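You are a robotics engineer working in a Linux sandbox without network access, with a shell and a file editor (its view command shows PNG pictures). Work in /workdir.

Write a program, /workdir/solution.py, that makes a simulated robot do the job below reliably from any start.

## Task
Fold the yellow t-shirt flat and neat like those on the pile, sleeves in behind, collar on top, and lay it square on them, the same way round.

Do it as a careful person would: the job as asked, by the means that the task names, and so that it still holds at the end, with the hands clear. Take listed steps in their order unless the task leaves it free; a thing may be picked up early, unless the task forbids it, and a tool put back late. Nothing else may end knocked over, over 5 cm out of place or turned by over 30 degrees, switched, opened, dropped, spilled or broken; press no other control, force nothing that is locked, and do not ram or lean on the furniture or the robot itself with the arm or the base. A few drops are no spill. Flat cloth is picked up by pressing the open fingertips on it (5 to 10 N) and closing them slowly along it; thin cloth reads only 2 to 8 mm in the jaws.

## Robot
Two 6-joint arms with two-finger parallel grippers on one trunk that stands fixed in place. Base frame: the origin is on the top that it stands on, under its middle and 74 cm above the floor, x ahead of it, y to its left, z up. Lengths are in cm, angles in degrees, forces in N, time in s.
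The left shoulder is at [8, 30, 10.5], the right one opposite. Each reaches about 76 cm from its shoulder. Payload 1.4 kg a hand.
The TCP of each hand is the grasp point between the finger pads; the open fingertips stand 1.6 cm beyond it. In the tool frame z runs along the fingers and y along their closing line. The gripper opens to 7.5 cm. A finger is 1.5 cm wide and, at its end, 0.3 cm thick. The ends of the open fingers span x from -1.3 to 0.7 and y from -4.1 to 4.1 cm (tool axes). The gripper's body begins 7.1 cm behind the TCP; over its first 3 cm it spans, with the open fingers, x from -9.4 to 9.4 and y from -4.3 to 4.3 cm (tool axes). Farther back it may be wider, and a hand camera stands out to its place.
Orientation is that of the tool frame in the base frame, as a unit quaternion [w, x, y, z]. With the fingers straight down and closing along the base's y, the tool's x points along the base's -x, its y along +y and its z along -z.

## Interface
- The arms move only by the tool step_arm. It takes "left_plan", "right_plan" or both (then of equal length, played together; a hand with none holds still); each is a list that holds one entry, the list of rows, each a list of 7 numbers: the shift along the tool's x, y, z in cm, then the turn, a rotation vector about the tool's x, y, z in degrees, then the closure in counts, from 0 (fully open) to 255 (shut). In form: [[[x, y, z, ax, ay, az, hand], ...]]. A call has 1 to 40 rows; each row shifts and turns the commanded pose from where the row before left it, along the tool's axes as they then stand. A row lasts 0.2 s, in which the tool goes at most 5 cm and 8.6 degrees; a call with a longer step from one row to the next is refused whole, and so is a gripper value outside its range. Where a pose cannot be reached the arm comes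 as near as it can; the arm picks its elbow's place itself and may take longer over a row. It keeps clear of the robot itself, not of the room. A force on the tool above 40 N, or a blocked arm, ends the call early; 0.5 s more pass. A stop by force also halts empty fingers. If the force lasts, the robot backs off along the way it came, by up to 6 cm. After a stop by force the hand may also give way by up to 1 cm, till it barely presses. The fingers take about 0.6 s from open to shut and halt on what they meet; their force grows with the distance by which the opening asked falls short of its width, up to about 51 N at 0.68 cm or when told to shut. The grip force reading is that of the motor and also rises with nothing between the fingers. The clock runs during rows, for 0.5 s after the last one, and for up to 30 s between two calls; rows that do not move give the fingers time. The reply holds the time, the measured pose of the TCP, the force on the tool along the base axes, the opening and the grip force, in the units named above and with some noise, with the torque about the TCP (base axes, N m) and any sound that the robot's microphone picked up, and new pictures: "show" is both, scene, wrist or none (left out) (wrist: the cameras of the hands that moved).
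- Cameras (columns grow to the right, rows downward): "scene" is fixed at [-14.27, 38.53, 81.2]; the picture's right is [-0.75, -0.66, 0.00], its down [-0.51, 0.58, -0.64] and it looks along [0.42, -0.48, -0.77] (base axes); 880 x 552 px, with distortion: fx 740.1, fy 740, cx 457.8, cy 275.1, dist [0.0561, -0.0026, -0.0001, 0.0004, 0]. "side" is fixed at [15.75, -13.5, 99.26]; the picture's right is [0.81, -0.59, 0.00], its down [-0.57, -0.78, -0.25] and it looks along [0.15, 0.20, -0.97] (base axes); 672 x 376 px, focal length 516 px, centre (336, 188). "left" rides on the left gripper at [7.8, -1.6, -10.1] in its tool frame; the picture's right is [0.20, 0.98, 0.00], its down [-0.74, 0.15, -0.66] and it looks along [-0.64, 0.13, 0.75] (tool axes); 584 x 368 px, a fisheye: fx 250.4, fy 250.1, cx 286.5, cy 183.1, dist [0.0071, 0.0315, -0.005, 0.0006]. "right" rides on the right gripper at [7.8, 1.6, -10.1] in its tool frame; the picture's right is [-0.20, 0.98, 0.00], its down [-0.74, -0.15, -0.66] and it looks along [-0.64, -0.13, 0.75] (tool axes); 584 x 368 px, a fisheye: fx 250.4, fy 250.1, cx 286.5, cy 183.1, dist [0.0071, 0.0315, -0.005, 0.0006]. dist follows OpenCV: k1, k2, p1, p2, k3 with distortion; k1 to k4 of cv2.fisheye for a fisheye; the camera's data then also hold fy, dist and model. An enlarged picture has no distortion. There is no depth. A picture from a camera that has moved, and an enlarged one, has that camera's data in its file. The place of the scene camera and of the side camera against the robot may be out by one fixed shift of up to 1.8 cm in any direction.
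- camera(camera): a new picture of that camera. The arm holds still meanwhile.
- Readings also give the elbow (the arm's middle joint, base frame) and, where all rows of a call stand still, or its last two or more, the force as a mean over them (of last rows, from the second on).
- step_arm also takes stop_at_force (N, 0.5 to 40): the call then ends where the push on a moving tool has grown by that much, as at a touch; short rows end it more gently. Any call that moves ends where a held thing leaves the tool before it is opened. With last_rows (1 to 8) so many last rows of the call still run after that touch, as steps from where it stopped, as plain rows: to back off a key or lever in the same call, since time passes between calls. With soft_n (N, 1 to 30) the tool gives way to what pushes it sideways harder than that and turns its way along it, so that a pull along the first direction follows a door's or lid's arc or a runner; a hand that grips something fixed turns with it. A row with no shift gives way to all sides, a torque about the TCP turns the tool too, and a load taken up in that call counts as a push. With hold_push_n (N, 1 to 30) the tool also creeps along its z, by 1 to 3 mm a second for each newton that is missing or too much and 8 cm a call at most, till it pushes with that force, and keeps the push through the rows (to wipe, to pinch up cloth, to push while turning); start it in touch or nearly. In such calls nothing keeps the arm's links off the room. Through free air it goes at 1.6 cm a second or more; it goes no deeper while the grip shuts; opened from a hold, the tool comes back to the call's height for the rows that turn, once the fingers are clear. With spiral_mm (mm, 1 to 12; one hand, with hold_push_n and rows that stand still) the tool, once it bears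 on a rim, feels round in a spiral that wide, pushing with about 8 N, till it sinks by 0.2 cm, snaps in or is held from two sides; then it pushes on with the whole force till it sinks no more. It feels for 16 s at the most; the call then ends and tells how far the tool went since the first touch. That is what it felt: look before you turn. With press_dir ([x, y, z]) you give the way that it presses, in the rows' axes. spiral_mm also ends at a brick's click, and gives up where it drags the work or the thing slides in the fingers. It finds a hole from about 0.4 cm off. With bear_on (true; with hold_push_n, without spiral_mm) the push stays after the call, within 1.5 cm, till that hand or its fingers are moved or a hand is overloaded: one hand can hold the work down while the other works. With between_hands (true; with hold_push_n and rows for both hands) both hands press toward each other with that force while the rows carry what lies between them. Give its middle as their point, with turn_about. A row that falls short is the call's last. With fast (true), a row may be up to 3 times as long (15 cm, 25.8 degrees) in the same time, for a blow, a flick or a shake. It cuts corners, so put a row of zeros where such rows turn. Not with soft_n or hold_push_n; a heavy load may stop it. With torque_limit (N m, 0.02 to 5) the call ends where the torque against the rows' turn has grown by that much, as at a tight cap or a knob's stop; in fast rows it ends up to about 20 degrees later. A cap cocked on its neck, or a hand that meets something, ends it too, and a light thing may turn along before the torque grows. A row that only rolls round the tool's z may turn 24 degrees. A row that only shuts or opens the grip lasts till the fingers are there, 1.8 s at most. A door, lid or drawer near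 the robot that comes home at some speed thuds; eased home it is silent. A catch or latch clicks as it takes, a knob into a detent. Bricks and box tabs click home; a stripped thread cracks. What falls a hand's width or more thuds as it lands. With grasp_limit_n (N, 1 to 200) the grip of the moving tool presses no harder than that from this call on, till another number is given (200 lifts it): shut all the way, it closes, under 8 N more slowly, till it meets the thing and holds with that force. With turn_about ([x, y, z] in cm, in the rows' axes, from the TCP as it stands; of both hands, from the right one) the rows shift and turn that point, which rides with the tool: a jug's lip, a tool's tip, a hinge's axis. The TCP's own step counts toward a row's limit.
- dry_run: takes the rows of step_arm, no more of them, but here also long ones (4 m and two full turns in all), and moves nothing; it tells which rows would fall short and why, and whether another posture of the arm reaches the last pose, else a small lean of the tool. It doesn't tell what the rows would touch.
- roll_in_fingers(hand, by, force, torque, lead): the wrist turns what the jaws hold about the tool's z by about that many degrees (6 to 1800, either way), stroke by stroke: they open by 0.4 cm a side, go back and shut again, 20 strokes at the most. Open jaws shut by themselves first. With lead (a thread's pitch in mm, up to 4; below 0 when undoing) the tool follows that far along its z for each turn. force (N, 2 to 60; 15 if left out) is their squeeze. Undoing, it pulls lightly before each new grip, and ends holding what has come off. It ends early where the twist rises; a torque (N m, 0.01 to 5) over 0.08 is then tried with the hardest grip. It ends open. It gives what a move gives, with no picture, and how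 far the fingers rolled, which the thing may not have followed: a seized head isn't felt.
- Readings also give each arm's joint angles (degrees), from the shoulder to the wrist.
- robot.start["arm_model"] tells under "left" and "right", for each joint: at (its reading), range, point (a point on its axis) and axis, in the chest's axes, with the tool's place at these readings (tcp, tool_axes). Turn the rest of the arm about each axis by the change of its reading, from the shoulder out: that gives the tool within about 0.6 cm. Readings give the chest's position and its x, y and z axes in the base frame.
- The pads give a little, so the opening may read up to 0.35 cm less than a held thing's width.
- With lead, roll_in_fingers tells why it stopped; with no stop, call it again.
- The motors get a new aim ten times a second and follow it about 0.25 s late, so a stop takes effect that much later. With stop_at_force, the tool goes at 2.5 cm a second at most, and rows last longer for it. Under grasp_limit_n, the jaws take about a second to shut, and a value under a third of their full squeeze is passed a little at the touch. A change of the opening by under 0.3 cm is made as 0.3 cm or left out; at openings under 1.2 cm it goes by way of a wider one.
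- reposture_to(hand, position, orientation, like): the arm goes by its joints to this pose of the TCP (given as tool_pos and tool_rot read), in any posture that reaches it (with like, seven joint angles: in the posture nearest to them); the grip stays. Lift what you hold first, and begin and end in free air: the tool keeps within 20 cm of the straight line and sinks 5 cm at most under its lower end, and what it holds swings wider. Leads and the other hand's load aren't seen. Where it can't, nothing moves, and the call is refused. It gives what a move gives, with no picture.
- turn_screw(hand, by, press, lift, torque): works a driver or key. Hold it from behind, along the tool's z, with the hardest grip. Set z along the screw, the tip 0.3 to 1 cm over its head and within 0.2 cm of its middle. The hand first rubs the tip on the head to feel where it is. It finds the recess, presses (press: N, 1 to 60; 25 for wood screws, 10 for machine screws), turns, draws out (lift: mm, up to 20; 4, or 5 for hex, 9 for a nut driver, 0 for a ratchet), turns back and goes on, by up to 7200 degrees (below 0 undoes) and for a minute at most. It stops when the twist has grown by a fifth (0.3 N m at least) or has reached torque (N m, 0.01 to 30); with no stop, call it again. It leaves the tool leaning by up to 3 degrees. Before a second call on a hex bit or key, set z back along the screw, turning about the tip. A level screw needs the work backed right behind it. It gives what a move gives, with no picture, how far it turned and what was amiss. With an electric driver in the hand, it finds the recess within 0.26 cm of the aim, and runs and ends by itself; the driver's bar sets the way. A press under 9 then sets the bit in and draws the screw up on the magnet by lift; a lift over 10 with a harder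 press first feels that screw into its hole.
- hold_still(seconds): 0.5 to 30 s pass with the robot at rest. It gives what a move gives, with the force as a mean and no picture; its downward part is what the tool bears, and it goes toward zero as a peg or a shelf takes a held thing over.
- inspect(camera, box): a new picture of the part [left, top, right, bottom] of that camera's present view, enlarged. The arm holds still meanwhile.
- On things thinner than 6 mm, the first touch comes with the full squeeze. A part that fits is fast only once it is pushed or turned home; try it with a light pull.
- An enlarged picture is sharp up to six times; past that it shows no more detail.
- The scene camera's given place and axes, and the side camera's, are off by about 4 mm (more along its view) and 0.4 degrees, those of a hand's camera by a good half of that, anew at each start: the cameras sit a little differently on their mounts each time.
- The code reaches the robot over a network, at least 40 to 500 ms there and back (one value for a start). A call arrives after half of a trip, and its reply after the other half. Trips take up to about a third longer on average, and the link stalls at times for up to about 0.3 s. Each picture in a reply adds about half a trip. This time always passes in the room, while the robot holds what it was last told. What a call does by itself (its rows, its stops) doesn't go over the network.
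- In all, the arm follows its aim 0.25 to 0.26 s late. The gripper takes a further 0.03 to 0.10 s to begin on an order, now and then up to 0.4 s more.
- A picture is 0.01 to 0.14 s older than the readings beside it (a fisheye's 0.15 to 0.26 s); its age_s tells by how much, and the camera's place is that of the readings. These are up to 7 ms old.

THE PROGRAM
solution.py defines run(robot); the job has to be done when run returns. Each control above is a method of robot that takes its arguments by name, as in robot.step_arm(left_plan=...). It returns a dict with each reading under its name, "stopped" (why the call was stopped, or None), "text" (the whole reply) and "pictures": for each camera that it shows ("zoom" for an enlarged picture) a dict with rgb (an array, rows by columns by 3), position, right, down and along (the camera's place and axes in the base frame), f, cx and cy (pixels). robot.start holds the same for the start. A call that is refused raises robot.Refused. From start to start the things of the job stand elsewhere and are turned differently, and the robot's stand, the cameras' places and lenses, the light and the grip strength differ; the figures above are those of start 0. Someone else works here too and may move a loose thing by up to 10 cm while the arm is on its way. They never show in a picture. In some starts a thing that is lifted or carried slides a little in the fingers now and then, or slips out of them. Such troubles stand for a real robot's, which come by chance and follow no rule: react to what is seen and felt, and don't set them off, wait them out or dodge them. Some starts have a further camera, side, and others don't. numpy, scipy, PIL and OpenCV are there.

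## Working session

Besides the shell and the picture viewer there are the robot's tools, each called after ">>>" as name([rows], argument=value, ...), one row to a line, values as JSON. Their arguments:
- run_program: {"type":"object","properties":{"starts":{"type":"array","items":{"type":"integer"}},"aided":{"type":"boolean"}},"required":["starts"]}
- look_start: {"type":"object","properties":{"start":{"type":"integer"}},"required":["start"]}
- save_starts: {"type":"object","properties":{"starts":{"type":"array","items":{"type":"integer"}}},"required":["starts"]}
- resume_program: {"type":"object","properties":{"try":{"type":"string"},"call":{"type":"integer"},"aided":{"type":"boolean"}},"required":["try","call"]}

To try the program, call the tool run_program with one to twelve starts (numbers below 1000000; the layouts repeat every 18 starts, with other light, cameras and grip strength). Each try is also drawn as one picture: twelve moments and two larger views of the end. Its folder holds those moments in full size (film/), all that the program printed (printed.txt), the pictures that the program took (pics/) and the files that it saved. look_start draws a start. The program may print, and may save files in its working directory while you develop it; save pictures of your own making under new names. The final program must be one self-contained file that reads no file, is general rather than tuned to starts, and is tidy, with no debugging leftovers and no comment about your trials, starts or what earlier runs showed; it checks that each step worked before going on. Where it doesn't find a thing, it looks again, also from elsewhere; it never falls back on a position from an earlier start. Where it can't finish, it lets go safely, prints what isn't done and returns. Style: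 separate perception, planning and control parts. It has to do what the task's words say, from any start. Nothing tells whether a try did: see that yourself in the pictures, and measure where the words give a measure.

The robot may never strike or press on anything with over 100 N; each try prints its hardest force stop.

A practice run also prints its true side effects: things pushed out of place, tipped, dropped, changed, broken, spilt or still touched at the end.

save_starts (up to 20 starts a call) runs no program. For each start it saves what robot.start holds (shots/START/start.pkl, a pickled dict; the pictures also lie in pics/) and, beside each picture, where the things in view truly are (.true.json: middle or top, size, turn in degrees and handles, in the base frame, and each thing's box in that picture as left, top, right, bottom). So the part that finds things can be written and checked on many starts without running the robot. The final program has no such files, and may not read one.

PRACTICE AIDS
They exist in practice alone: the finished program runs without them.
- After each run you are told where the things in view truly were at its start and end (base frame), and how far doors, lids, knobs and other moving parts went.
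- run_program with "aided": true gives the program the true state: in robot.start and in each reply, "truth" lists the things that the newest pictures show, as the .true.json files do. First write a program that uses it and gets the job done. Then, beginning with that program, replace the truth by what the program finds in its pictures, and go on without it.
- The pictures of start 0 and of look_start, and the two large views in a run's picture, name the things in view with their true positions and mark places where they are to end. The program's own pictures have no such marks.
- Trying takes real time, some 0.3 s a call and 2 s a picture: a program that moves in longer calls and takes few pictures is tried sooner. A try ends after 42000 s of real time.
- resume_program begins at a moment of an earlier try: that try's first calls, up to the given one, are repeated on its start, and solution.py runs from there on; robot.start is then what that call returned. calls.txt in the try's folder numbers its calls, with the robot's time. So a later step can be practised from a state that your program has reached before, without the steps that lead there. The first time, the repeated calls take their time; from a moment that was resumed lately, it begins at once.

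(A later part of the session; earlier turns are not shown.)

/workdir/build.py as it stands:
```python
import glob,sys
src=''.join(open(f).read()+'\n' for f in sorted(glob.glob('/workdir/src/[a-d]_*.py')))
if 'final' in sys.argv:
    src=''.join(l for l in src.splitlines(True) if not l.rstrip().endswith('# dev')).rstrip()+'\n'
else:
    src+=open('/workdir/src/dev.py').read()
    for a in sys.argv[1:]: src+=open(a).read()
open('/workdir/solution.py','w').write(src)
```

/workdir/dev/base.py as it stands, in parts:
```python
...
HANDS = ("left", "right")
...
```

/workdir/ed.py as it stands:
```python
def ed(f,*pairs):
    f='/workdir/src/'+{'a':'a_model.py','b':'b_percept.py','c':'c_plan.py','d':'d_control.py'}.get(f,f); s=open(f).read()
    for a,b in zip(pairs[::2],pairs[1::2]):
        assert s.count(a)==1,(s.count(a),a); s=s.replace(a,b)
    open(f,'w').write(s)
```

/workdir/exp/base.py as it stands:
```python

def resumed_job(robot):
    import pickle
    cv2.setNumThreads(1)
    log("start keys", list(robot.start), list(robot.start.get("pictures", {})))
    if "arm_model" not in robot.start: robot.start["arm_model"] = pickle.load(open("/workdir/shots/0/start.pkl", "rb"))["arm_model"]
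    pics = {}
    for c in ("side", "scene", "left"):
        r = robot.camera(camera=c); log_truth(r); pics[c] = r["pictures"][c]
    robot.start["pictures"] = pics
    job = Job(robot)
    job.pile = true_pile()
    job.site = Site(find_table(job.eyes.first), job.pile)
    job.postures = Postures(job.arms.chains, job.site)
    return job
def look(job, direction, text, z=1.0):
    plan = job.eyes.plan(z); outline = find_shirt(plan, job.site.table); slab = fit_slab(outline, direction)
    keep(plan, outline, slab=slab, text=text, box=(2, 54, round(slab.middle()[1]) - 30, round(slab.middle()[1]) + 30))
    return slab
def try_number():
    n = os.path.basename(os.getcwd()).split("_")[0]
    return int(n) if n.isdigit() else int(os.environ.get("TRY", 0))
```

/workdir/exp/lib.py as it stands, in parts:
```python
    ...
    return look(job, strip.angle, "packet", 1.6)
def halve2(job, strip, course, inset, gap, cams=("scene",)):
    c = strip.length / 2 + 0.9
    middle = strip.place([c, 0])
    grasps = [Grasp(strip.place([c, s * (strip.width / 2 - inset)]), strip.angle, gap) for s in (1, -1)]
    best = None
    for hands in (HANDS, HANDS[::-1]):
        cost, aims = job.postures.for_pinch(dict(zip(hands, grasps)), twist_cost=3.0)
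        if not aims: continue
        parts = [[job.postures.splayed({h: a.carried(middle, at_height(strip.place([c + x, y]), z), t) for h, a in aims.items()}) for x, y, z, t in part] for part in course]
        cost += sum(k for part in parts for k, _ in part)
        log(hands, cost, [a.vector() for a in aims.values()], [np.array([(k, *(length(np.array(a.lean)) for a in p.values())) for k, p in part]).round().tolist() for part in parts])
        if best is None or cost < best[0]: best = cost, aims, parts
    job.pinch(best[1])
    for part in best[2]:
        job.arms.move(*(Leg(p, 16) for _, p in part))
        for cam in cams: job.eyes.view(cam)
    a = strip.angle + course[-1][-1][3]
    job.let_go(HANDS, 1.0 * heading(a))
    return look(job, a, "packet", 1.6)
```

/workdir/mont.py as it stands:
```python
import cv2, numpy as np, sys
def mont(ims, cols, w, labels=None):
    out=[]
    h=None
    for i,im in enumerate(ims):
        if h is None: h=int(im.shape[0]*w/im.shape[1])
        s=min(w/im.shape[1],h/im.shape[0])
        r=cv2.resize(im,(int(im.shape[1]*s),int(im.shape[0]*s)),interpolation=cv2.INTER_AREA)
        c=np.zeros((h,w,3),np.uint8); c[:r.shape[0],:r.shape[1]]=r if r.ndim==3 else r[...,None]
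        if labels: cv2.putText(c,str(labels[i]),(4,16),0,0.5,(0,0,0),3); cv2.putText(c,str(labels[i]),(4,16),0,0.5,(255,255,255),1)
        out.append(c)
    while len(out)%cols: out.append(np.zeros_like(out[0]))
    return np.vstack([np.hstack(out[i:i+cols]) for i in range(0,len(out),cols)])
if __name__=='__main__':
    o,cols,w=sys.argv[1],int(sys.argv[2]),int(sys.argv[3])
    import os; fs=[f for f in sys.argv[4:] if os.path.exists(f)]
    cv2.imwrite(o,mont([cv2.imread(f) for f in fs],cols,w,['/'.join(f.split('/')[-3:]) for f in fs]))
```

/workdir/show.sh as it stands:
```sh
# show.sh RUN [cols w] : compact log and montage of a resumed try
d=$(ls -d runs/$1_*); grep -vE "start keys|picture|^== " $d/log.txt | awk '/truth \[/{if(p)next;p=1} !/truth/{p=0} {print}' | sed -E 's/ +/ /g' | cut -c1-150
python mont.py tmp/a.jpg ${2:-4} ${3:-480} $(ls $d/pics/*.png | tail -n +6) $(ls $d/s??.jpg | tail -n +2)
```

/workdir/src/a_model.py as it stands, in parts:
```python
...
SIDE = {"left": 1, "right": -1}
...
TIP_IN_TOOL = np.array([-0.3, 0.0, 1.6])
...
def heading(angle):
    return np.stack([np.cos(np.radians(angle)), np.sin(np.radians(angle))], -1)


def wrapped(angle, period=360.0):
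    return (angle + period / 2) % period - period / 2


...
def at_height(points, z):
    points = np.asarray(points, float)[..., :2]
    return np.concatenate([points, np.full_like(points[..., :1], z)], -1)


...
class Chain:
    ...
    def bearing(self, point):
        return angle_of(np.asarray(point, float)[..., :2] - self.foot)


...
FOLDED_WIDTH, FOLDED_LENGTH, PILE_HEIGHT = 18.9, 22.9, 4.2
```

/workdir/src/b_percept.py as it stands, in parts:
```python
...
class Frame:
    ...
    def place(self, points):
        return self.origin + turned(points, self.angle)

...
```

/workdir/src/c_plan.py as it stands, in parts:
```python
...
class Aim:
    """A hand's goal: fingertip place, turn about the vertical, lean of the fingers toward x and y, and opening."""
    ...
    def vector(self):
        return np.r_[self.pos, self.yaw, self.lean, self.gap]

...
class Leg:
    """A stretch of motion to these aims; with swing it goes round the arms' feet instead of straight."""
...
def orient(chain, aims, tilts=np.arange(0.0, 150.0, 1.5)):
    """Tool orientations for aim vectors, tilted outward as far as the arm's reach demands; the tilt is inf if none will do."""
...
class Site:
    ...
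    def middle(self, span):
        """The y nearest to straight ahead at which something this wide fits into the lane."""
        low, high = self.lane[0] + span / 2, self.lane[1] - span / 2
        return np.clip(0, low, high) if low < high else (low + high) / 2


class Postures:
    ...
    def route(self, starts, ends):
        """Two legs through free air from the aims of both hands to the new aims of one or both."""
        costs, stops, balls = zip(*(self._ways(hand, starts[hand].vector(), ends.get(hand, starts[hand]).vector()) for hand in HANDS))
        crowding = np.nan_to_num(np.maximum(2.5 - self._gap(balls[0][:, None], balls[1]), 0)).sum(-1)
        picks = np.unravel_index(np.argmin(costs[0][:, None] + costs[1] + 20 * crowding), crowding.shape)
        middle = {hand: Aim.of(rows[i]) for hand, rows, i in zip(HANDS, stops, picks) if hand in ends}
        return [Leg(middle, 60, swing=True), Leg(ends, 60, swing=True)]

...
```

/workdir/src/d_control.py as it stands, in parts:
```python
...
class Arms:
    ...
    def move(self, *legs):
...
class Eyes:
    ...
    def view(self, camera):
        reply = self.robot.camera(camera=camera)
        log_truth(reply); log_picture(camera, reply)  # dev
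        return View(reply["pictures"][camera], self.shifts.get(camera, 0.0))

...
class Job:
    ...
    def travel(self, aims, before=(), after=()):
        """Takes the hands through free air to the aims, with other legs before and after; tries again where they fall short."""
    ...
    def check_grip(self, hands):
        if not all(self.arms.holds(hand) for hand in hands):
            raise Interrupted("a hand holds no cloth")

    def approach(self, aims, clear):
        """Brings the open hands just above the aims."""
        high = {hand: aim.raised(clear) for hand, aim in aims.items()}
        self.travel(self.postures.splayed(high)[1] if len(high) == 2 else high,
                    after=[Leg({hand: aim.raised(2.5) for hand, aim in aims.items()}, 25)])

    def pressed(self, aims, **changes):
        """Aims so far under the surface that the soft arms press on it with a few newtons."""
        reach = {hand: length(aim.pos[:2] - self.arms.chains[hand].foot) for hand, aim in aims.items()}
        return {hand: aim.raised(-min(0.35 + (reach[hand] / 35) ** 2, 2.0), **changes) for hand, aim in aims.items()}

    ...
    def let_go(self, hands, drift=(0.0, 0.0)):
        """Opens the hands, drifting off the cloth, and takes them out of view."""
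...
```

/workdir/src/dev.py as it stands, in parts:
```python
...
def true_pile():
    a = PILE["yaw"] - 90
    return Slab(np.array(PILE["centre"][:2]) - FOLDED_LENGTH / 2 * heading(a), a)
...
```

>>> resume_program(try="010_start26", call=65, aided=true)

```text
start 26: the program ran to its end; ended at 135 s after 19 calls; force stops 0; side effects: none; picture: runs/013_start26/film.png
truly, at the start (base frame, cm): yellow t-shirt middle [21.7, 1.7, 3.6], its own corners (two of the hem, then the upper outer ends) [[22.6, 2.3, 2.4], [22.3, 3.1, 0.1], [18.5, -1.9, 0.1], [22.9, 11.9, 0.1]], the middle of its top edge [15.6, 5.2, 0.5], 18% lying open; folded teal t-shirt middle [29.6, 50.5, 3.1], turned 111.0 degrees; folded red t-shirt middle [29.4, 51.2, 1.0], turned 108.0 degrees
truly, at the end (base frame, cm): yellow t-shirt middle [29.1, 2.6, 1.4], its own corners (two of the hem, then the upper outer ends) [[34.7, 4.9, 0.1], [27.7, -3.4, 0.1], [34.4, 2.0, 1.3], [31.9, -3.9, 1.2]], the middle of its top edge [35.7, -7.3, 0.2], 30% lying open; folded teal t-shirt middle [29.6, 50.5, 3.1], turned 111.0 degrees; sun cap middle [-8.0, 59.0, 4.7], turned 160.0 degrees
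```

>>> resume_program(try="010_start26", call=65, aided=true)

```text
start 26: the program ran to its end; ended at 139 s after 19 calls; force stops 0; side effects: none; picture: runs/014_start26/film.png
truly, at the start (base frame, cm): yellow t-shirt middle [21.7, 1.7, 3.6], its own corners (two of the hem, then the upper outer ends) [[22.6, 2.3, 2.4], [22.3, 3.1, 0.1], [18.5, -1.9, 0.1], [22.9, 11.9, 0.1]], the middle of its top edge [15.6, 5.2, 0.5], 18% lying open; folded teal t-shirt middle [29.6, 50.5, 3.1], turned 111.0 degrees; folded red t-shirt middle [29.4, 51.2, 1.0], turned 108.0 degrees
truly, at the end (base frame, cm): yellow t-shirt middle [29.1, 2.6, 1.3], its own corners (two of the hem, then the upper outer ends) [[38.7, 2.2, 0.8], [27.7, -7.3, 0.2], [34.2, 0.9, 0.6], [34.1, -3.7, 0.3]], the middle of its top edge [35.9, -7.6, 0.2], 32% lying open; folded teal t-shirt middle [29.6, 50.5, 3.1], turned 111.0 degrees; sun cap middle [-8.0, 59.0, 4.7], turned 160.0 degrees
```

```bash
cd /workdir; for r in 013 014; do bash show.sh $r 5 384 | grep -v "^t=" | sed -E 's/aim .* w /w /; s/ F .*//' | tr '\n' ' ' | sed 's/ truth/\n truth/g; s/slab/\nslab/g'; echo; cp tmp/a.jpg tmp/$r.jpg; done; python -c "
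import cv2,numpy as np
cv2.imwrite('tmp/a.jpg',np.vstack([cv2.imread(f'tmp/{r}.jpg') for r in ('013','014')]))"; ls -l --time-style=full-iso runs/01[34]*/s01.jpg
```

```text
 truth pile [29.6, 50.5, 3.1] 111.0 
 truth [[34.4, 19.7, 0.2], [26.7, 20.8, 0.2], [37.2, -11.4, 0.1], [27.0, -14.2, 0.8]] neck [30.0, -22.0, 0.2] open 0.51 top 2.4  
slab [ 31. -22.7] 89.3 strip 42.9x17.4 tp-1.1 sk0.6 ov0.6 f0.97 c0.6 ('left', 'right') inf [array([26. , -0.2, 0. , -0.7, 45. , -0.6, 6. ]), array([36.6, -0.4, 0. , -0.7, -7.5, 0.1, 6. ])] [[[5.0, 57.0, 7.0], [inf, 45.0 ('right', 'left') 79.73449410706638 [array([36.6, -0.4, 0. , -0.7, -7.5, 0.1, 6. ]), array([26. , -0.2, 0. , -0.7, 45. , -0.6, 6. ])] [[[4.0, 7.0, 51.  left w 5.98  right w 5.96  left w 0.48  right w 0.53 
 truth [[35.2, 17.9, 0.2], [26.1, 18.4, 0.2], [37.4, -9.6, 0.1], [27.1, -11.9, 0.8]] neck [29.5, -19.6, 0.2] open 0.45 top 4.1  left w 0.48  right w 0.51 
 truth [[35.3, -0.4, 0.2], [28.3, -7.4, 0.2], [40.3, -5.6, 3.2], [35.2, -11.2, 1.7]] neck [36.8, -17.6, 0.2] open 0.21 top 18.6  left w 0.46  right w 0.51 
 truth [[35.5, 2.0, 0.2], [28.0, -5.9, 0.2], [35.5, -1.4, 1.5], [32.9, -7.0, 0.7]] neck [37.4, -12.2, 0.2] open 0.2 top 16.6  left w 0.46  right w 0.51 
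 truth [[34.7, 5.0, 0.1], [27.7, -3.3, 0.1], [34.2, 2.1, 1.4], [31.7, -3.7, 1.3]] neck [35.4, -7.1, 0.2] open 0.28 top 4.1  left w 4.36  right w 4.53 
 truth [[34.7, 4.9, 0.1], [27.7, -3.4, 0.1], [34.4, 2.0, 1.3], [31.9, -3.9, 1.2]] neck [35.7, -7.3, 0.2] open 0.3 top 4.0  
slab [38.1 -6.3] 136.1 packet 21.8x19.4 tp-0.3 sk-1.4 ov1.4 f0.89 c2.6 

 truth pile [29.6, 50.5, 3.1] 111.0 
 truth [[34.4, 19.7, 0.2], [26.7, 20.8, 0.2], [37.2, -11.4, 0.1], [27.0, -14.2, 0.8]] neck [30.0, -22.0, 0.2] open 0.51 top 2.4  
slab [ 31. -22.7] 89.3 strip 42.9x17.4 tp-1.1 sk0.6 ov0.6 f0.97 c0.6 ('left', 'right') inf [array([26. , -0.2, 0. , -0.7, 45. , -0.6, 6. ]), array([36.6, -0.4, 0. , -0.7, -7.5, 0.1, 6. ])] [[[5.0, 57.0, 7.0], [inf, 45.0 ('right', 'left') 91.73449410706638 [array([36.6, -0.4, 0. , -0.7, -7.5, 0.1, 6. ]), array([26. , -0.2, 0. , -0.7, 45. , -0.6, 6. ])] [[[4.0, 7.0, 51.  left w 5.98  right w 5.94  left w 0.48  right w 0.62 
 truth [[35.2, 17.7, 0.2], [26.2, 18.3, 0.2], [37.3, -9.7, 0.1], [27.0, -11.8, 0.8]] neck [29.3, -19.5, 0.2] open 0.44 top 4.1  left w 0.48  right w 0.53 
 truth [[43.3, -4.0, 1.5], [31.9, -13.9, 1.5], [41.3, -5.2, 7.5], [39.5, -9.7, 3.0]] neck [38.9, -13.9, 0.6] open 0.12 top 22.4  left w 0.46  right w 0.53 
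 truth [[40.5, -1.5, 0.6], [29.6, -11.5, 0.2], [35.6, -2.1, 0.7], [35.1, -5.6, 0.1]] neck [38.0, -13.6, 0.2] open 0.22 top 15.2  left w 0.46  right w 0.53 
 truth [[38.6, 2.3, 0.8], [27.6, -7.2, 0.2], [34.2, 1.0, 0.6], [34.1, -3.6, 0.4]] neck [35.9, -7.5, 0.2] open 0.31 top 3.8  left w 4.38  right w 4.49 
 truth [[38.7, 2.2, 0.8], [27.7, -7.3, 0.2], [34.2, 0.9, 0.6], [34.1, -3.7, 0.3]] neck [35.9, -7.6, 0.2] open 0.32 top 4.1  
slab [38.4 -6.7] 136.4 packet 22.7x20.4 tp-2.6 sk-0.7 ov0.7 f0.87 c2.8 
-rw-r--r-- 1 agent agent 47150 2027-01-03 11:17:18.215129279 +0000 runs/013_start26/s01.jpg
-rw-r--r-- 1 agent agent 47127 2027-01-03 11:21:03.860878103 +0000 runs/014_start26/s01.jpg
```

View /workdir/tmp/a.jpg

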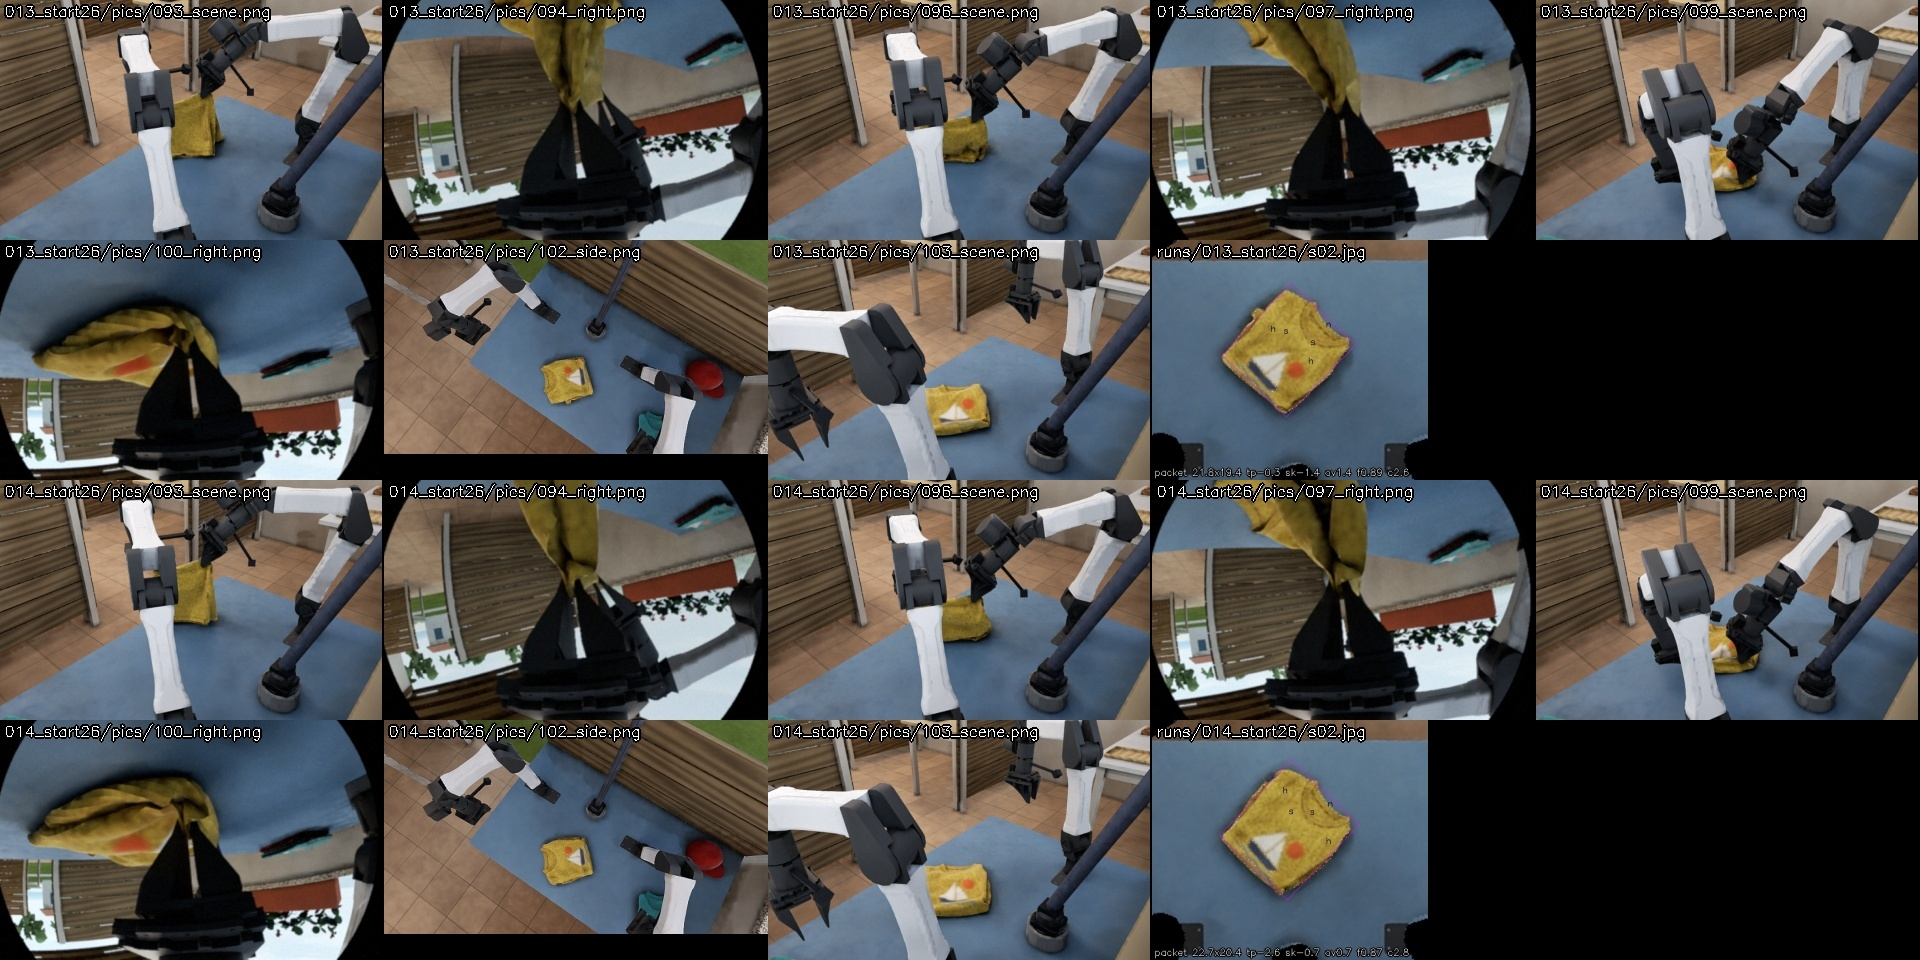

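```bash
cd /workdir && python - <<'E'
import cv2,numpy as np
rows=[]
for r in ('013','014'):
    d=f'runs/{r}_start26/'
    a=cv2.imread(d+'s02.jpg')[60:330,90:390]; b=cv2.imread(d+'pics/103_scene.png')[300:460,340:540]; c=cv2.imread(d+'pics/093_scene.png')[170:390,330:560]; e=cv2.imread(d+'pics/100_right.png')[60:260,20:400]
    rows.append(np.hstack([cv2.resize(x,(int(x.shape[1]*380/x.shape[0]),380),interpolation=cv2.INTER_CUBIC) for x in (a,b,c,e)]))
cv2.imwrite('tmp/a.jpg',np.vstack(rows))
E
cat runs/014_start26/calls.txt | tail -8
```

```text
77 132.6 s camera
78 132.8 s camera
79 135.1 s step_arm
80 135.2 s camera
81 135.4 s camera
82 138.2 s step_arm
83 138.3 s camera
84 138.4 s camera
```

View /workdir/tmp/a.jpg

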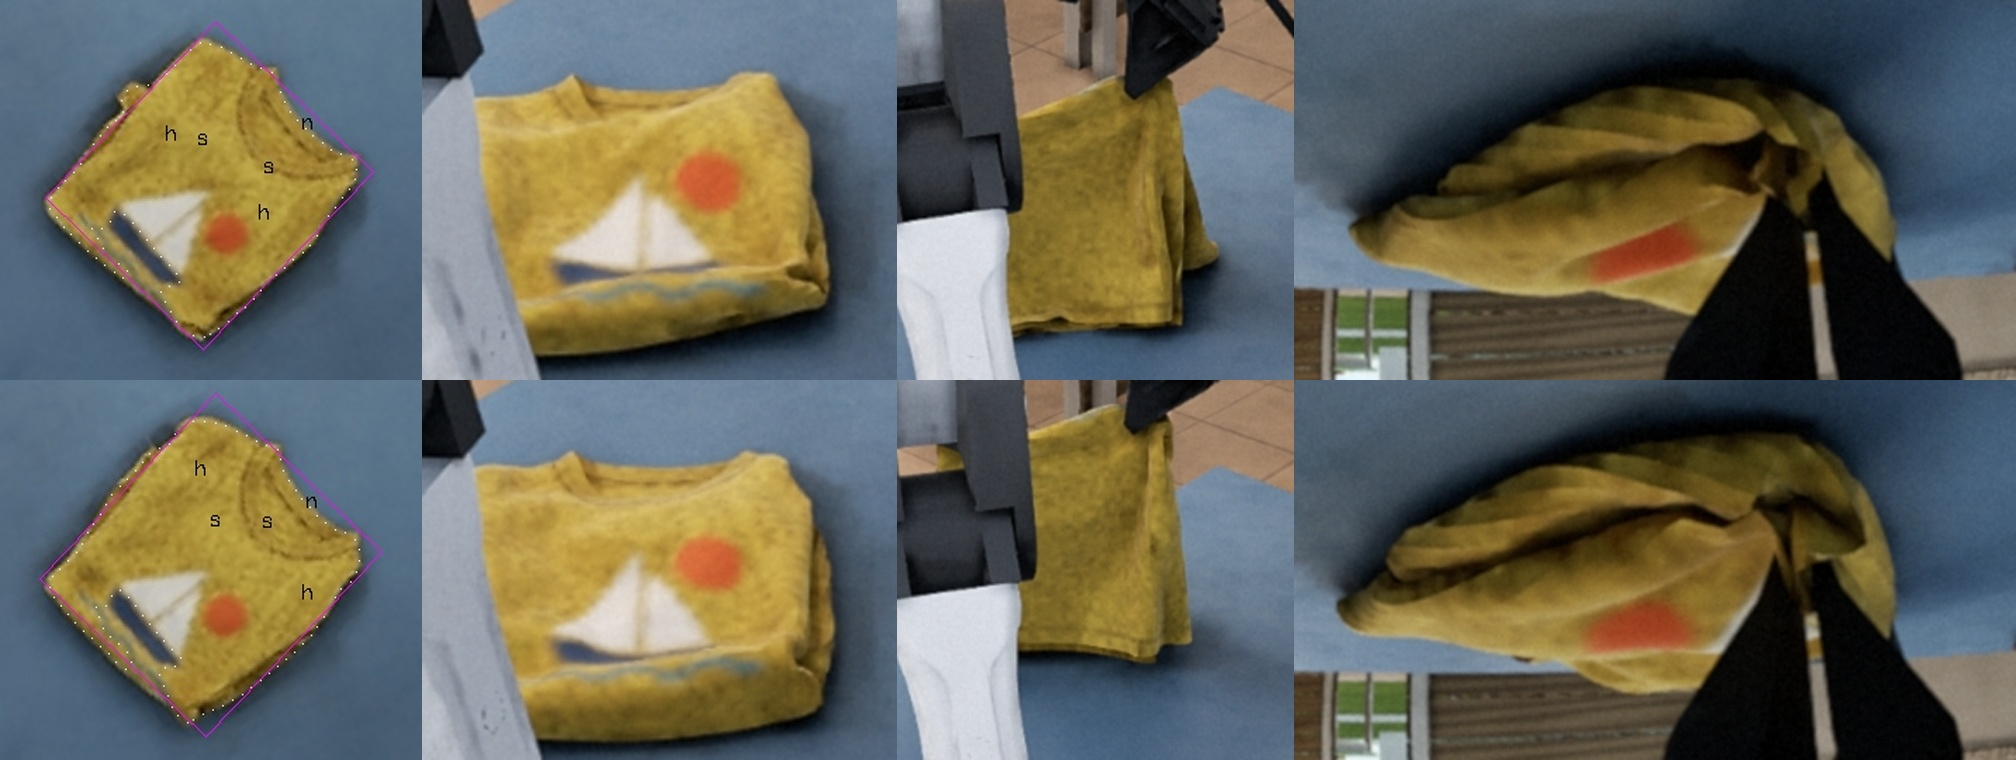

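```bash
cd /workdir && cat >> exp/lib.py <<'E'
def over_pile(job, hand, yaw):
    pile = job.pile; ch = job.arms.chains[hand]
    b = ch.bearing(pile.middle())
    a = {hand: Aim(at_height(pile.middle() - 3 * heading(b + 90), 19), b + 90, tuple(-25 * heading(b + 90)), gap=7.5)}
    job.travel(a, after=[Leg(a)]); job.eyes.view(hand)
def carry(job, packet, hand="left", deep=6.5, slant=6, twist=0, end_slant=30, shift=1.0):
    pile, ch = job.pile, job.arms.chains[hand]
    goal = replace(packet, origin=pile.place([(pile.length - packet.length) / 2, 0]), angle=pile.angle)
    b0, b1 = ch.bearing(packet.origin), ch.bearing(goal.place([deep, 0]))
    q = min((90, -90), key=lambda q: max(abs(wrapped(packet.angle + q - b0)), abs(wrapped(goal.angle + q - b1))))
    def aim(slab, b, x, z, gap=0.0, slant=slant):
        yaw = b + wrapped(slab.angle + q - b) + twist
        return {hand: Aim(at_height(slab.place([x, packet.collar * 0.3]), z), yaw, tuple(slant * heading(slab.angle + twist)), gap)}
    A = lambda *a: aim(packet, b0, *a); B = lambda *a: aim(goal, b1, *a)
    gap = min(deep + 1.0, 7.5); x0 = deep - gap / 2; x1 = x0 + shift * gap / 2
    job.approach(A(x0, 2.0, gap), 7)
    job.arms.move(Leg(job.pressed(A(x0, 0.4, gap)), seconds=0.6))
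    job.eyes.view(hand)
    job.arms.move(Leg(job.pressed(A(x1, 0.5)), seconds=0.8), Leg(job.pressed(A(x1, 0.5))), Leg(A(x1, 3), seconds=0.4))
    job.eyes.view(hand)
    job.check_grip([hand])
    L = packet.length; hang = L - deep
    job.arms.move(Leg(A(deep + 3, 10), 14), Leg(A(deep + 9, hang - 1, 0, 0), 14), Leg(A(L - 2, hang + 7, 0, 0), 14))
    job.eyes.view("scene"); job.eyes.view(hand)
    job.arms.move(*(replace(leg, speed=20, seconds=1.2) for leg in job.postures.route(job.arms.aim, B(L - 1, PILE_HEIGHT + hang + 3, 0, 0))))
    job.eyes.view("scene"); job.eyes.view(hand)
    job.arms.move(*(Leg(B(L - 1 - (hang - 1) * np.sin(np.radians(t)), PILE_HEIGHT + 1.2 + (hang - 2) * np.cos(np.radians(t)), 0, end_slant * t / 90), 12) for t in (0, 25, 50, 70, 90)))
    job.eyes.view(hand)
    job.arms.move(Leg(B(deep - 3, PILE_HEIGHT + 3, 6, end_slant), seconds=0.6), Leg(B(-3, PILE_HEIGHT + 1.5, 6, end_slant / 2), 10), Leg(B(-3, PILE_HEIGHT + 8, 6, 0), 20))
    job.eyes.view(hand)
    over_pile(job, hand, 0)
    job.eyes.view("scene")
E
cat > exp/a.py <<'E'
def run(robot):
    job = resumed_job(robot)
    packet = look(job, 135.0, "packet", 1.6)
    carry(job, packet, twist=12)
E
python build.py exp/base.py exp/lib.py exp/a.py; python fake.py 8 /workdir/runs/014_start26/s02.npz,pack,pack,pack 2>&1| tail; grep aim tmp/fake_start8/log.txt | sed -E 's/ +/ /g; s/ w .*//'
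```

```text
 left aim [ 35.3 -5.2 4.5 -122.2 -5.1 3.2 7.5] err [-0. 0. -0.]
 left aim [ 35.3 -5.2 -1.6 -122.2 -5.1 3.2 7.5] err [-0. 0. -0.]
 left aim [ 32.6 -2.6 3. -122.2 -5.1 3.2 0. ] err [-0. 0. -0.]
 left aim [ 22.6 7.2 23. -122.2 -0. 0. 0. ] err [-0. 0. -0.]
 left aim [ 38.9 54.9 23.2 123. 0. 0. 0. ] err [-0. 0. -0.]
 left aim [ 24.9 49.5 5.4 123. 25.2 16.3 0. ] err [-0. -0. -0.]
 left aim [ 16. 46.1 12.2 123. 0. 0. 6. ] err [-0. 0. -0.]
 left aim [ 31.6 48.2 19. 131. 16.4 -18.9 7.5] err [-0. 0. 0.]
```

```bash
cd /workdir && sed -i 's/speed=20, seconds=1.2/speed=20, seconds=1.8/' exp/lib.py && python build.py exp/base.py exp/lib.py exp/a.py
```

```text
(no output)
```

>>> resume_program(try="014_start26", call=82, aided=true)

```text
start 26: the program ran to its end; ended at 161 s after 23 calls; force stops 0; side effects: none; picture: runs/015_start26/film.png
truly, at the start (base frame, cm): yellow t-shirt middle [21.7, 1.7, 3.6], its own corners (two of the hem, then the upper outer ends) [[22.6, 2.3, 2.4], [22.3, 3.1, 0.1], [18.5, -1.9, 0.1], [22.9, 11.9, 0.1]], the middle of its top edge [15.6, 5.2, 0.5], 18% lying open; folded teal t-shirt middle [29.6, 50.5, 3.1], turned 111.0 degrees; folded red t-shirt middle [29.4, 51.2, 1.0], turned 108.0 degrees
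truly, at the end (base frame, cm): yellow t-shirt middle [32.9, 47.9, 5.3], its own corners (two of the hem, then the upper outer ends) [[38.6, 44.7, 4.3], [34.7, 48.9, 5.6], [28.2, 44.0, 5.2], [25.2, 45.9, 4.3]], the middle of its top edge [19.1, 46.6, 4.3], 32% lying open; folded teal t-shirt middle [29.6, 50.5, 3.1], turned 111.0 degrees; sun cap middle [-8.0, 59.0, 4.7], turned 160.0 degrees
```

```bash
cd /workdir; bash show.sh 015 | grep -v "^t="
```

```text
 truth pile [29.6, 50.5, 3.1] 111.0
 truth [[38.7, 2.2, 0.8], [27.7, -7.3, 0.2], [34.2, 0.9, 0.6], [34.1, -3.7, 0.3]] neck [35.9, -7.6, 0.2] open 0.32 top 4.1
 slab [38.3 -6.7] 136.0 packet 22.7x20.4 tp-2.9 sk-0.8 ov0.7 f0.87 c2.4
 left aim [ 35.9 -5.3 4.5 -122. -5.1 3.2 7.5] err [-3.7 0.2 -0.1] w 7.48 F [-4.1, 5.4, -2.2]
 left aim [ 35.9 -5.3 -1.6 -122. -5.1 3.2 7.5] err [-3.5 -0.2 2.3] w 7.46 F [-4.0, 3.7, 5.5]
 truth [[38.7, 2.2, 0.8], [27.7, -7.4, 0.2], [34.3, 0.9, 0.6], [34.4, -3.8, 0.2]] neck [36.4, -7.7, 0.1] open 0.32 top 4.0
 left aim [ 33.2 -2.7 3. -122. -5.1 3.2 0. ] err [-3. 0.2 -0.5] w 0.68 F [-0.9, 2.7, -1.2]
 truth [[37.6, 3.1, 1.9], [28.1, -6.7, 0.2], [34.0, 2.8, 2.5], [31.9, -0.1, 2.8]] neck [31.2, -2.8, 1.4] open 0.27 top 5.6
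 left aim [ 22.9 7.2 23.2 -122. -0. 0. 0. ] err [-2.7 0.6 0. ] w 0.68 F [1.4, -1.7, 2.2]
 truth [[28.2, 10.6, 18.3], [24.0, 8.1, 13.1], [24.2, 13.2, 21.5], [22.1, 10.5, 22.8]] neck [21.7, 7.4, 22.2] open 0.14 top 25.7
 left aim [ 39. 54.9 23.4 123. 0. 0. 0. ] err [ 0.4 -0.4 0.3] w 0.62 F [-3.3, -3.1, -3.7]
 truth [[40.2, 46.4, 7.5], [38.9, 49.5, 12.1], [41.5, 48.8, 21.1], [40.0, 51.7, 22.9]] neck [37.8, 53.7, 22.1] open 0.15 top 25.2
 left aim [ 24.8 49.4 5.4 123. 25.2 16.3 0. ] err [0.3 0.2 0.8] w 0.62 F [-0.8, -0.4, 6.4]
 truth [[38.6, 44.7, 4.3], [34.6, 48.8, 5.4], [28.3, 43.9, 5.1], [26.3, 46.4, 5.3]] neck [24.0, 48.4, 4.6] open 0.28 top 8.0
 left aim [ 15.9 46. 12.2 123. 0. 0. 6. ] err [0.7 2.2 0.1] w 6.03 F [-1.2, -1.3, -1.5]
 truth [[38.6, 44.7, 4.3], [34.7, 48.9, 5.6], [28.2, 44.0, 5.2], [25.2, 45.9, 4.3]] neck [19.1, 46.6, 4.3] open 0.32 top 8.0
 left aim [ 31.6 48.2 19. 131. 16.4 -18.9 7.5] err [-0.3 0.3 0. ] w 7.5 F [-2.9, -3.0, -3.1]
```

View /workdir/tmp/a.jpg

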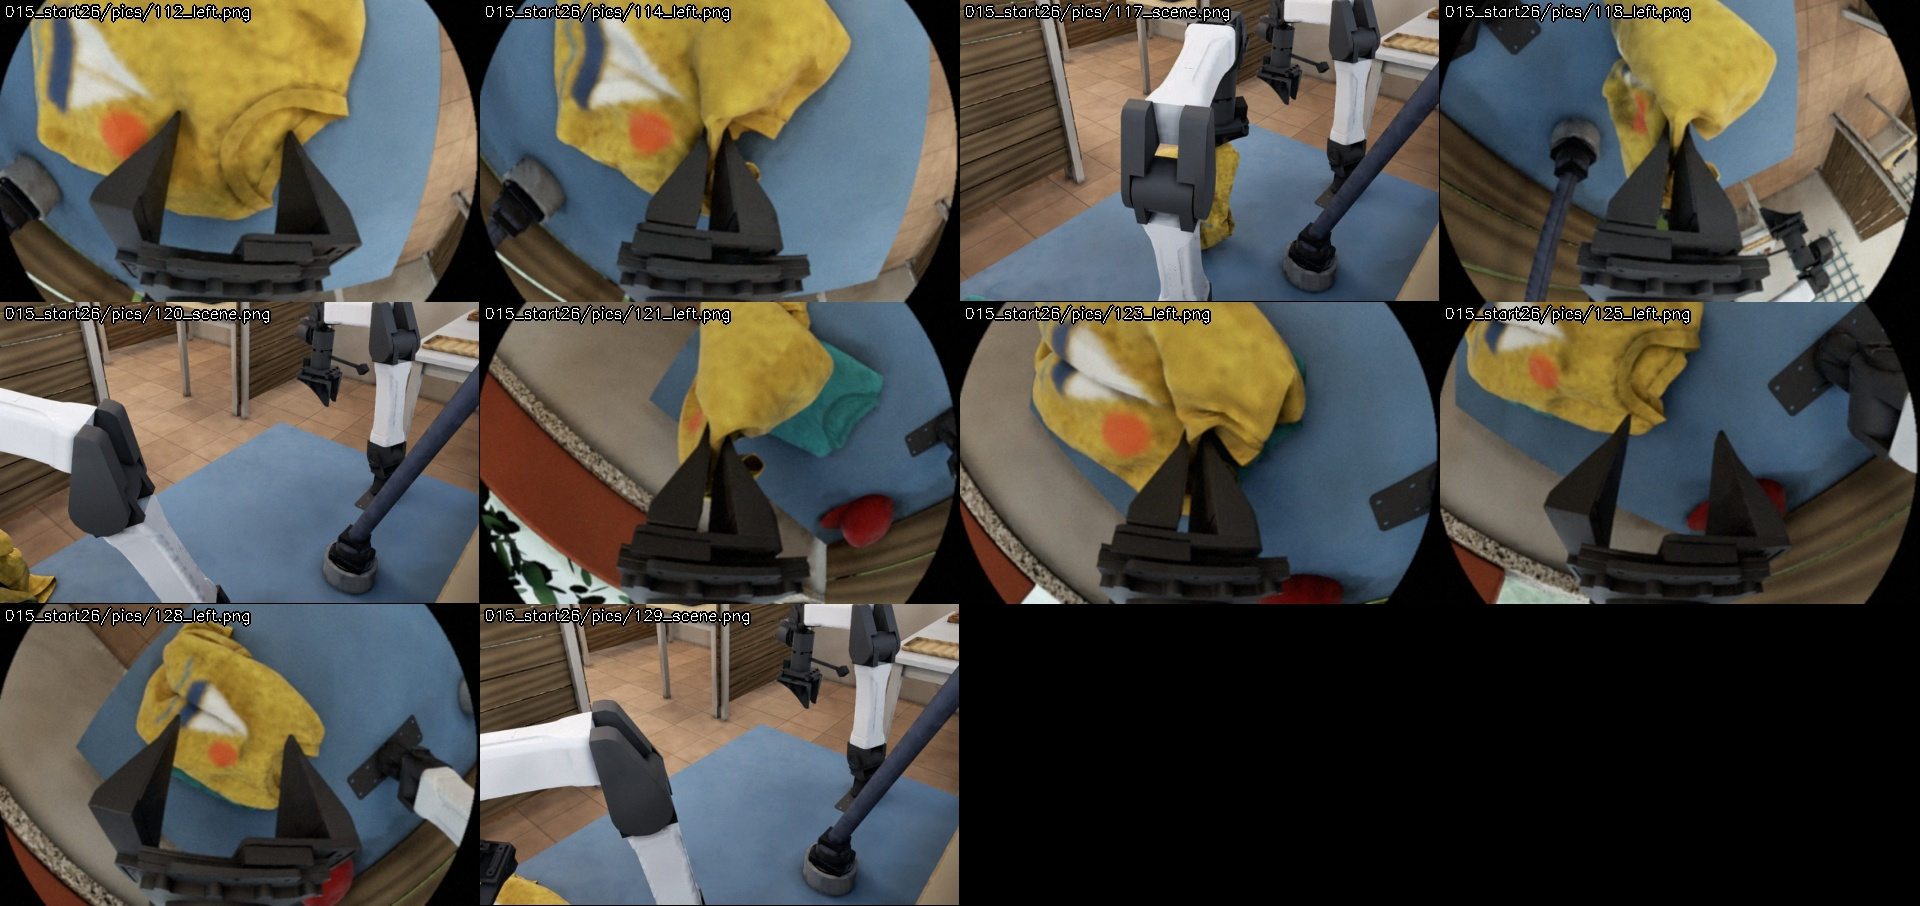

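```bash
cd /workdir && python - <<'E'
from ed import ed
ed('../exp/base.py','    job.pile = true_pile()\n','''    job.pile = true_pile()
    for h in HANDS:
        a = Aim(np.array([31.0, SIDE[h] * 42.0, 14.0]), SIDE[h] * -10.0, gap=4.5); R = orient(job.arms.chains[h], a.vector()[None])[0][0]
        job.arms.aim[h], job.arms.sent[h] = a, (a.pos - R @ TIP_IN_TOOL, R)
''')
ed('../exp/lib.py','''def halve2(job, strip, course, inset, gap, cams=("scene",)):
    c = strip.length / 2 + 0.9''','''def halve2(job, strip, course, inset, gap, cams=("scene",), more=0.9, drift=1.0):
    c = strip.length / 2 + more''','job.let_go(HANDS, 1.0 * heading(a))','job.let_go(HANDS, drift * heading(a))')
E
cat > exp/a.py <<'E'
def run(robot):
    job = resumed_job(robot)
    strip = look(job, 90.0, "strip")
    top = np.array([-2.0, 6.0]); d = heading(-50)
    at = lambda s, z: (*(top + s * d), z, -50)
    course = [[(0, 0, 8, 0), (0, 0, 14, -5), (0, 1, 20, -25), at(0, 20.5)], [at(2, 18), at(8, 14), at(13, 10), at(17, 6), at(20, 2.0)]]
    packet = halve2(job, strip, course, 3.6, 6.0, ("scene",), -0.6, 2.0)
    carry(job, packet, deep=7.0)
E
python build.py exp/base.py exp/lib.py exp/a.py; python fake.py 8 /workdir/runs/012_start26/s01.npz,pack,pack,pack 2>&1| tail -3; grep -E "^\('l" tmp/fake_start8/log.txt | sed -E 's/ +/ /g';  grep aim tmp/fake_start8/log.txt | sed -E 's/ +/ /g; s/ err .*//' | tail -8
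```

```text
t 18.6 left WALL 71.2
t 21.0 left REACH [64. -0. 12.] -99.0
t 21.0 left WALL 68.4
('left', 'right') inf [array([25.8, -1.7, 0. , -0.8, 37.5, -0.5, 6. ]), array([ 35.9, -1.9, 0. , -0.8, -15. , 0.2, 6. ])] [[[6.0, 50.0, 15.0], [10.0, 62.0, 9.0], [10.0, 50.0, 15.0], [4.0, 38.0, 15.0]], [[3.0, 38.0, 15.0], [1.0, 38.0, 15.0], [1.0, 38.0, 15.0], [3.0, 44.0, 9.0], [inf, 38.0, 15.0]]]
 left aim [ 40.4 -3. 4.5 -50.1 4.6 3.8 7.5]
 left aim [ 40.4 -3. -1.6 -50.1 4.6 3.8 7.5]
 left aim [ 43.3 -0.6 3. -50.1 4.6 3.8 0. ]
 left aim [ 49.7 4.8 17.4 -50.1 0. 0. 0. ]
 left aim [ 36.8 53.3 17.6 -69. 0. 0. 0. ]
 left aim [ 28. 49.9 5.4 -69. 28. 10.8 0. ]
 left aim [ 18.7 46.3 12.2 -69. 0. 0. 6. ]
 left aim [ 31.6 48.2 19. 131. 16.4 -18.9 7.5]
```

```bash
cd /workdir && sed -i 's/\[-2.0, 6.0\]/[-2.0, 8.0]/' exp/a.py && python build.py exp/base.py exp/lib.py exp/a.py; python fake.py 8 /workdir/runs/012_start26/s01.npz,pack,pack,pack 2>&1| head -3; grep -E "^\('l" tmp/fake_start8/log.txt | sed -E 's/ +/ /g'
```

```text
/workdir/fake.py:26: RuntimeWarning: All-NaN slice encountered
  if np.nanmin(cl)<1: print('t',s.s['time'],h,'STAND',P[np.nanargmin(cl)].round(),np.nanmin(cl).round(1))
/workdir/fake.py:31: RuntimeWarning: All-NaN slice encountered
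('left', 'right') 76.45117068671519 [array([25.8, -1.7, 0. , -0.8, 37.5, -0.5, 6. ]), array([ 35.9, -1.9, 0. , -0.8, -15. , 0.2, 6. ])] [[[6.0, 50.0, 15.0], [10.0, 62.0, 9.0], [10.0, 50.0, 15.0], [6.0, 38.0, 15.0]], [[4.0, 38.0, 15.0], [2.0, 38.0, 15.0], [1.0, 38.0, 15.0], [0.0, 38.0, 15.0], [4.0, 44.0, 9.0]]]
```

>>> resume_program(try="010_start26", call=65, aided=true)

```text
start 26: the program crashed; ended at 154 s after 28 calls; force stops 0; side effects: none; picture: runs/016_start26/film.png
truly, at the start (base frame, cm): yellow t-shirt middle [21.7, 1.7, 3.6], its own corners (two of the hem, then the upper outer ends) [[22.6, 2.3, 2.4], [22.3, 3.1, 0.1], [18.5, -1.9, 0.1], [22.9, 11.9, 0.1]], the middle of its top edge [15.6, 5.2, 0.5], 18% lying open; folded teal t-shirt middle [29.6, 50.5, 3.1], turned 111.0 degrees; folded red t-shirt middle [29.4, 51.2, 1.0], turned 108.0 degrees
truly, at the end (base frame, cm): yellow t-shirt middle [30.9, 48.8, 5.7], its own corners (two of the hem, then the upper outer ends) [[21.3, 42.4, 5.0], [21.0, 53.6, 4.3], [24.1, 50.8, 5.7], [26.5, 48.9, 5.5]], the middle of its top edge [22.8, 46.5, 4.3], 27% lying open; folded teal t-shirt middle [29.7, 50.5, 3.1], turned 111.0 degrees; folded red t-shirt middle [29.4, 51.2, 1.0], turned 108.0 degrees; sun cap middle [-8.0, 59.0, 4.7], turned 160.0 degrees
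Traceback (most recent call last):
  File "solution.py", line 1490, in run
    carry(job, packet, deep=7.0)
    ~~~~~^^^^^^^^^^^^^^^^^^^^^^^
  File "solution.py", line 1479, in carry
    job.arms.move(Leg(B(deep - 3, PILE_HEIGHT + 3, 6, end_slant), seconds=0.6), Leg(B(-3, PILE_HEIGHT + 1.5, 6, end_slant / 2), 10), Leg(B(-3, PILE_HEIGHT + 8, 6, 0), 20))
    ~~~~~~~~~~~~~^^^^^^^^^^^^^^^^^^^^^^^^^^^^^^^^^^^^^^^^^^^^^^^^^^^^^^^^^^^^^^^^^^^^^^^^^^^^^^^^^^^^^^^^^^^^^^^^^^^^^^^^^^^^^^^^^^^^^^^^^^^^^^^^^^^^^^^^^^^^^^^^^^^^^^^^^^
  File "solution.py", line 1010, in move
    raise Interrupted(self.reading["stopped"]) if self.reading["stopped"] else FellShort("a pose was out of reach")
<run_path>.FellShort: a pose was out of reach
```

```bash
cd /workdir; bash show.sh 016 | grep -v "^t=" | grep -v "^(" | sed -E 's/ F .*//'
```

```text
 truth pile [29.6, 50.5, 3.1] 111.0
 truth [[34.4, 19.7, 0.2], [26.7, 20.8, 0.2], [37.2, -11.4, 0.1], [27.0, -14.2, 0.8]] neck [30.0, -22.0, 0.2] open 0.51 top 2.4
 slab [ 31. -22.7] 89.3 strip 42.9x17.4 tp-1.1 sk0.6 ov0.6 f0.97 c0.6
 left aim [26.2 -1.7 2.5 -0.7 37.5 -0.5 6. ] err [-0.2 0.5 0.3] w 6.09
 right aim [ 36.4 -1.9 2.5 -0.7 -15. 0.2 6. ] err [ 0.2 -0.2 0.3] w 6.03
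 left aim [26.2 -1.7 3. -0.7 37.5 -0.5 0. ] err [ 0.2 -0.2 -0.5] w 0.55
 right aim [ 36.4 -1.9 3. -0.7 -15. 0.2 0. ] err [-0.1 -0.1 -0.6] w 0.53
 truth [[35.1, 17.5, 0.2], [26.1, 17.3, 0.2], [37.8, -9.1, 0.1], [27.7, -12.4, 0.8]] neck [31.2, -19.9, 0.2] open 0.44 top 4.7
 left aim [ 20. 0.2 20.5 -50.7 23.7 -29. 0. ] err [ 0.9 -1.2 0.2] w 0.55
 right aim [ 26.5 -7.7 20.5 -50.7 -9.5 11.6 0. ] err [-0.2 0.2 0. ] w 0.51
 truth [[27.1, -8.5, 0.2], [23.4, 4.1, 0.2], [24.1, -0.4, 3.3], [22.9, -3.4, 6.6]] neck [23.9, -7.8, 1.9] open 0.12 top 22.6
 left aim [ 35.5 12.9 2. -50.7 27.5 -33.7 0. ] err [ 0.6 -0.6 1.6] w 0.55
 right aim [ 42. 5. 2. -50.7 -5.7 7. 0. ] err [-0.7 0.5 0.9] w 0.51
 truth [[28.9, -6.4, 0.7], [24.8, 6.7, 0.2], [25.7, 3.6, 1.6], [28.7, 2.9, 1.7]] neck [24.6, -1.6, 0.4] open 0.27 top 5.1
 left aim [ 31. 42. 14. -10. 0. 0. 4.5] err [-0.1 -0.2 0. ] w 4.47
 right aim [ 31. -42. 14. 10. 0. 0. 4.5] err [ 0.1 -0.1 -0.2] w 4.58
 truth [[29.3, -6.5, 0.8], [24.8, 6.7, 0.1], [26.0, 3.7, 1.5], [28.9, 3.0, 1.5]] neck [25.3, -1.7, 0.3] open 0.29 top 4.7
 slab [25.1 -3.2] 46.5 packet 21.4x19.9 tp-2.2 sk2.6 ov1.5 f0.89 c1.6
 left aim [ 27. -0.6 4.5 -43.5 4.1 4.4 7.5] err [-0.6 0.2 0.9] w 7.48
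 left aim [ 27. -0.6 -1.1 -43.5 4.1 4.4 7.5] err [-0.4 -0. 1.8] w 7.46
 truth [[29.3, -6.5, 0.8], [24.8, 6.7, 0.1], [25.9, 3.7, 1.2], [28.9, 3.0, 1.0]] neck [25.4, -1.8, 0.0] open 0.29 top 4.4
 left aim [ 29.6 2.2 3. -43.5 4.1 4.4 0. ] err [-0.4 0. -0.8] w 0.55
 truth [[29.5, -1.3, 1.5], [24.7, 6.3, 0.5], [27.5, 5.4, 3.1], [29.8, 4.2, 1.9]] neck [29.6, 2.6, 1.4] open 0.25 top 5.7
 left aim [ 38.1 11.1 21.4 -43.5 0. 0. 0. ] err [ 0.1 -0.1 -1. ] w 0.55
 truth [[37.0, 7.7, 20.5], [33.9, 10.3, 17.1], [35.8, 13.9, 19.7], [38.2, 12.4, 19.2]] neck [38.0, 10.7, 19.1] open 0.14 top 24.0
 left aim [ 38.5 54.4 21.6 -69. 0. 0. 0. ] err [ 0.3 0.2 -0.8] w 0.55
 truth [[36.0, 49.6, 19.9], [34.0, 53.3, 17.8], [37.1, 55.9, 20.6], [38.8, 53.8, 19.5]] neck [38.0, 52.4, 19.0] open 0.13 top 23.7
 left aim [ 26. 49.6 5.4 -69. 28. 10.8 0. ] err [-0.6 0. 0.8] w 0.53
 truth [[21.9, 43.4, 5.1], [20.8, 53.3, 4.3], [23.8, 50.5, 5.1], [25.8, 48.5, 4.5]] neck [24.7, 47.1, 4.3] open 0.25 top 8.6
 left aim [ 16.7 46. 12.2 -69. 0. 0. 6. ] err [ 3.5 0.8 -5.3] w 6.03
 truth pile [29.7, 50.5, 3.1] 111.0
 truth [[21.3, 42.4, 5.0], [21.0, 53.6, 4.3], [24.2, 50.8, 5.7], [26.5, 48.9, 5.5]] neck [22.8, 46.5, 4.3] open 0.27 top 8.9
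```

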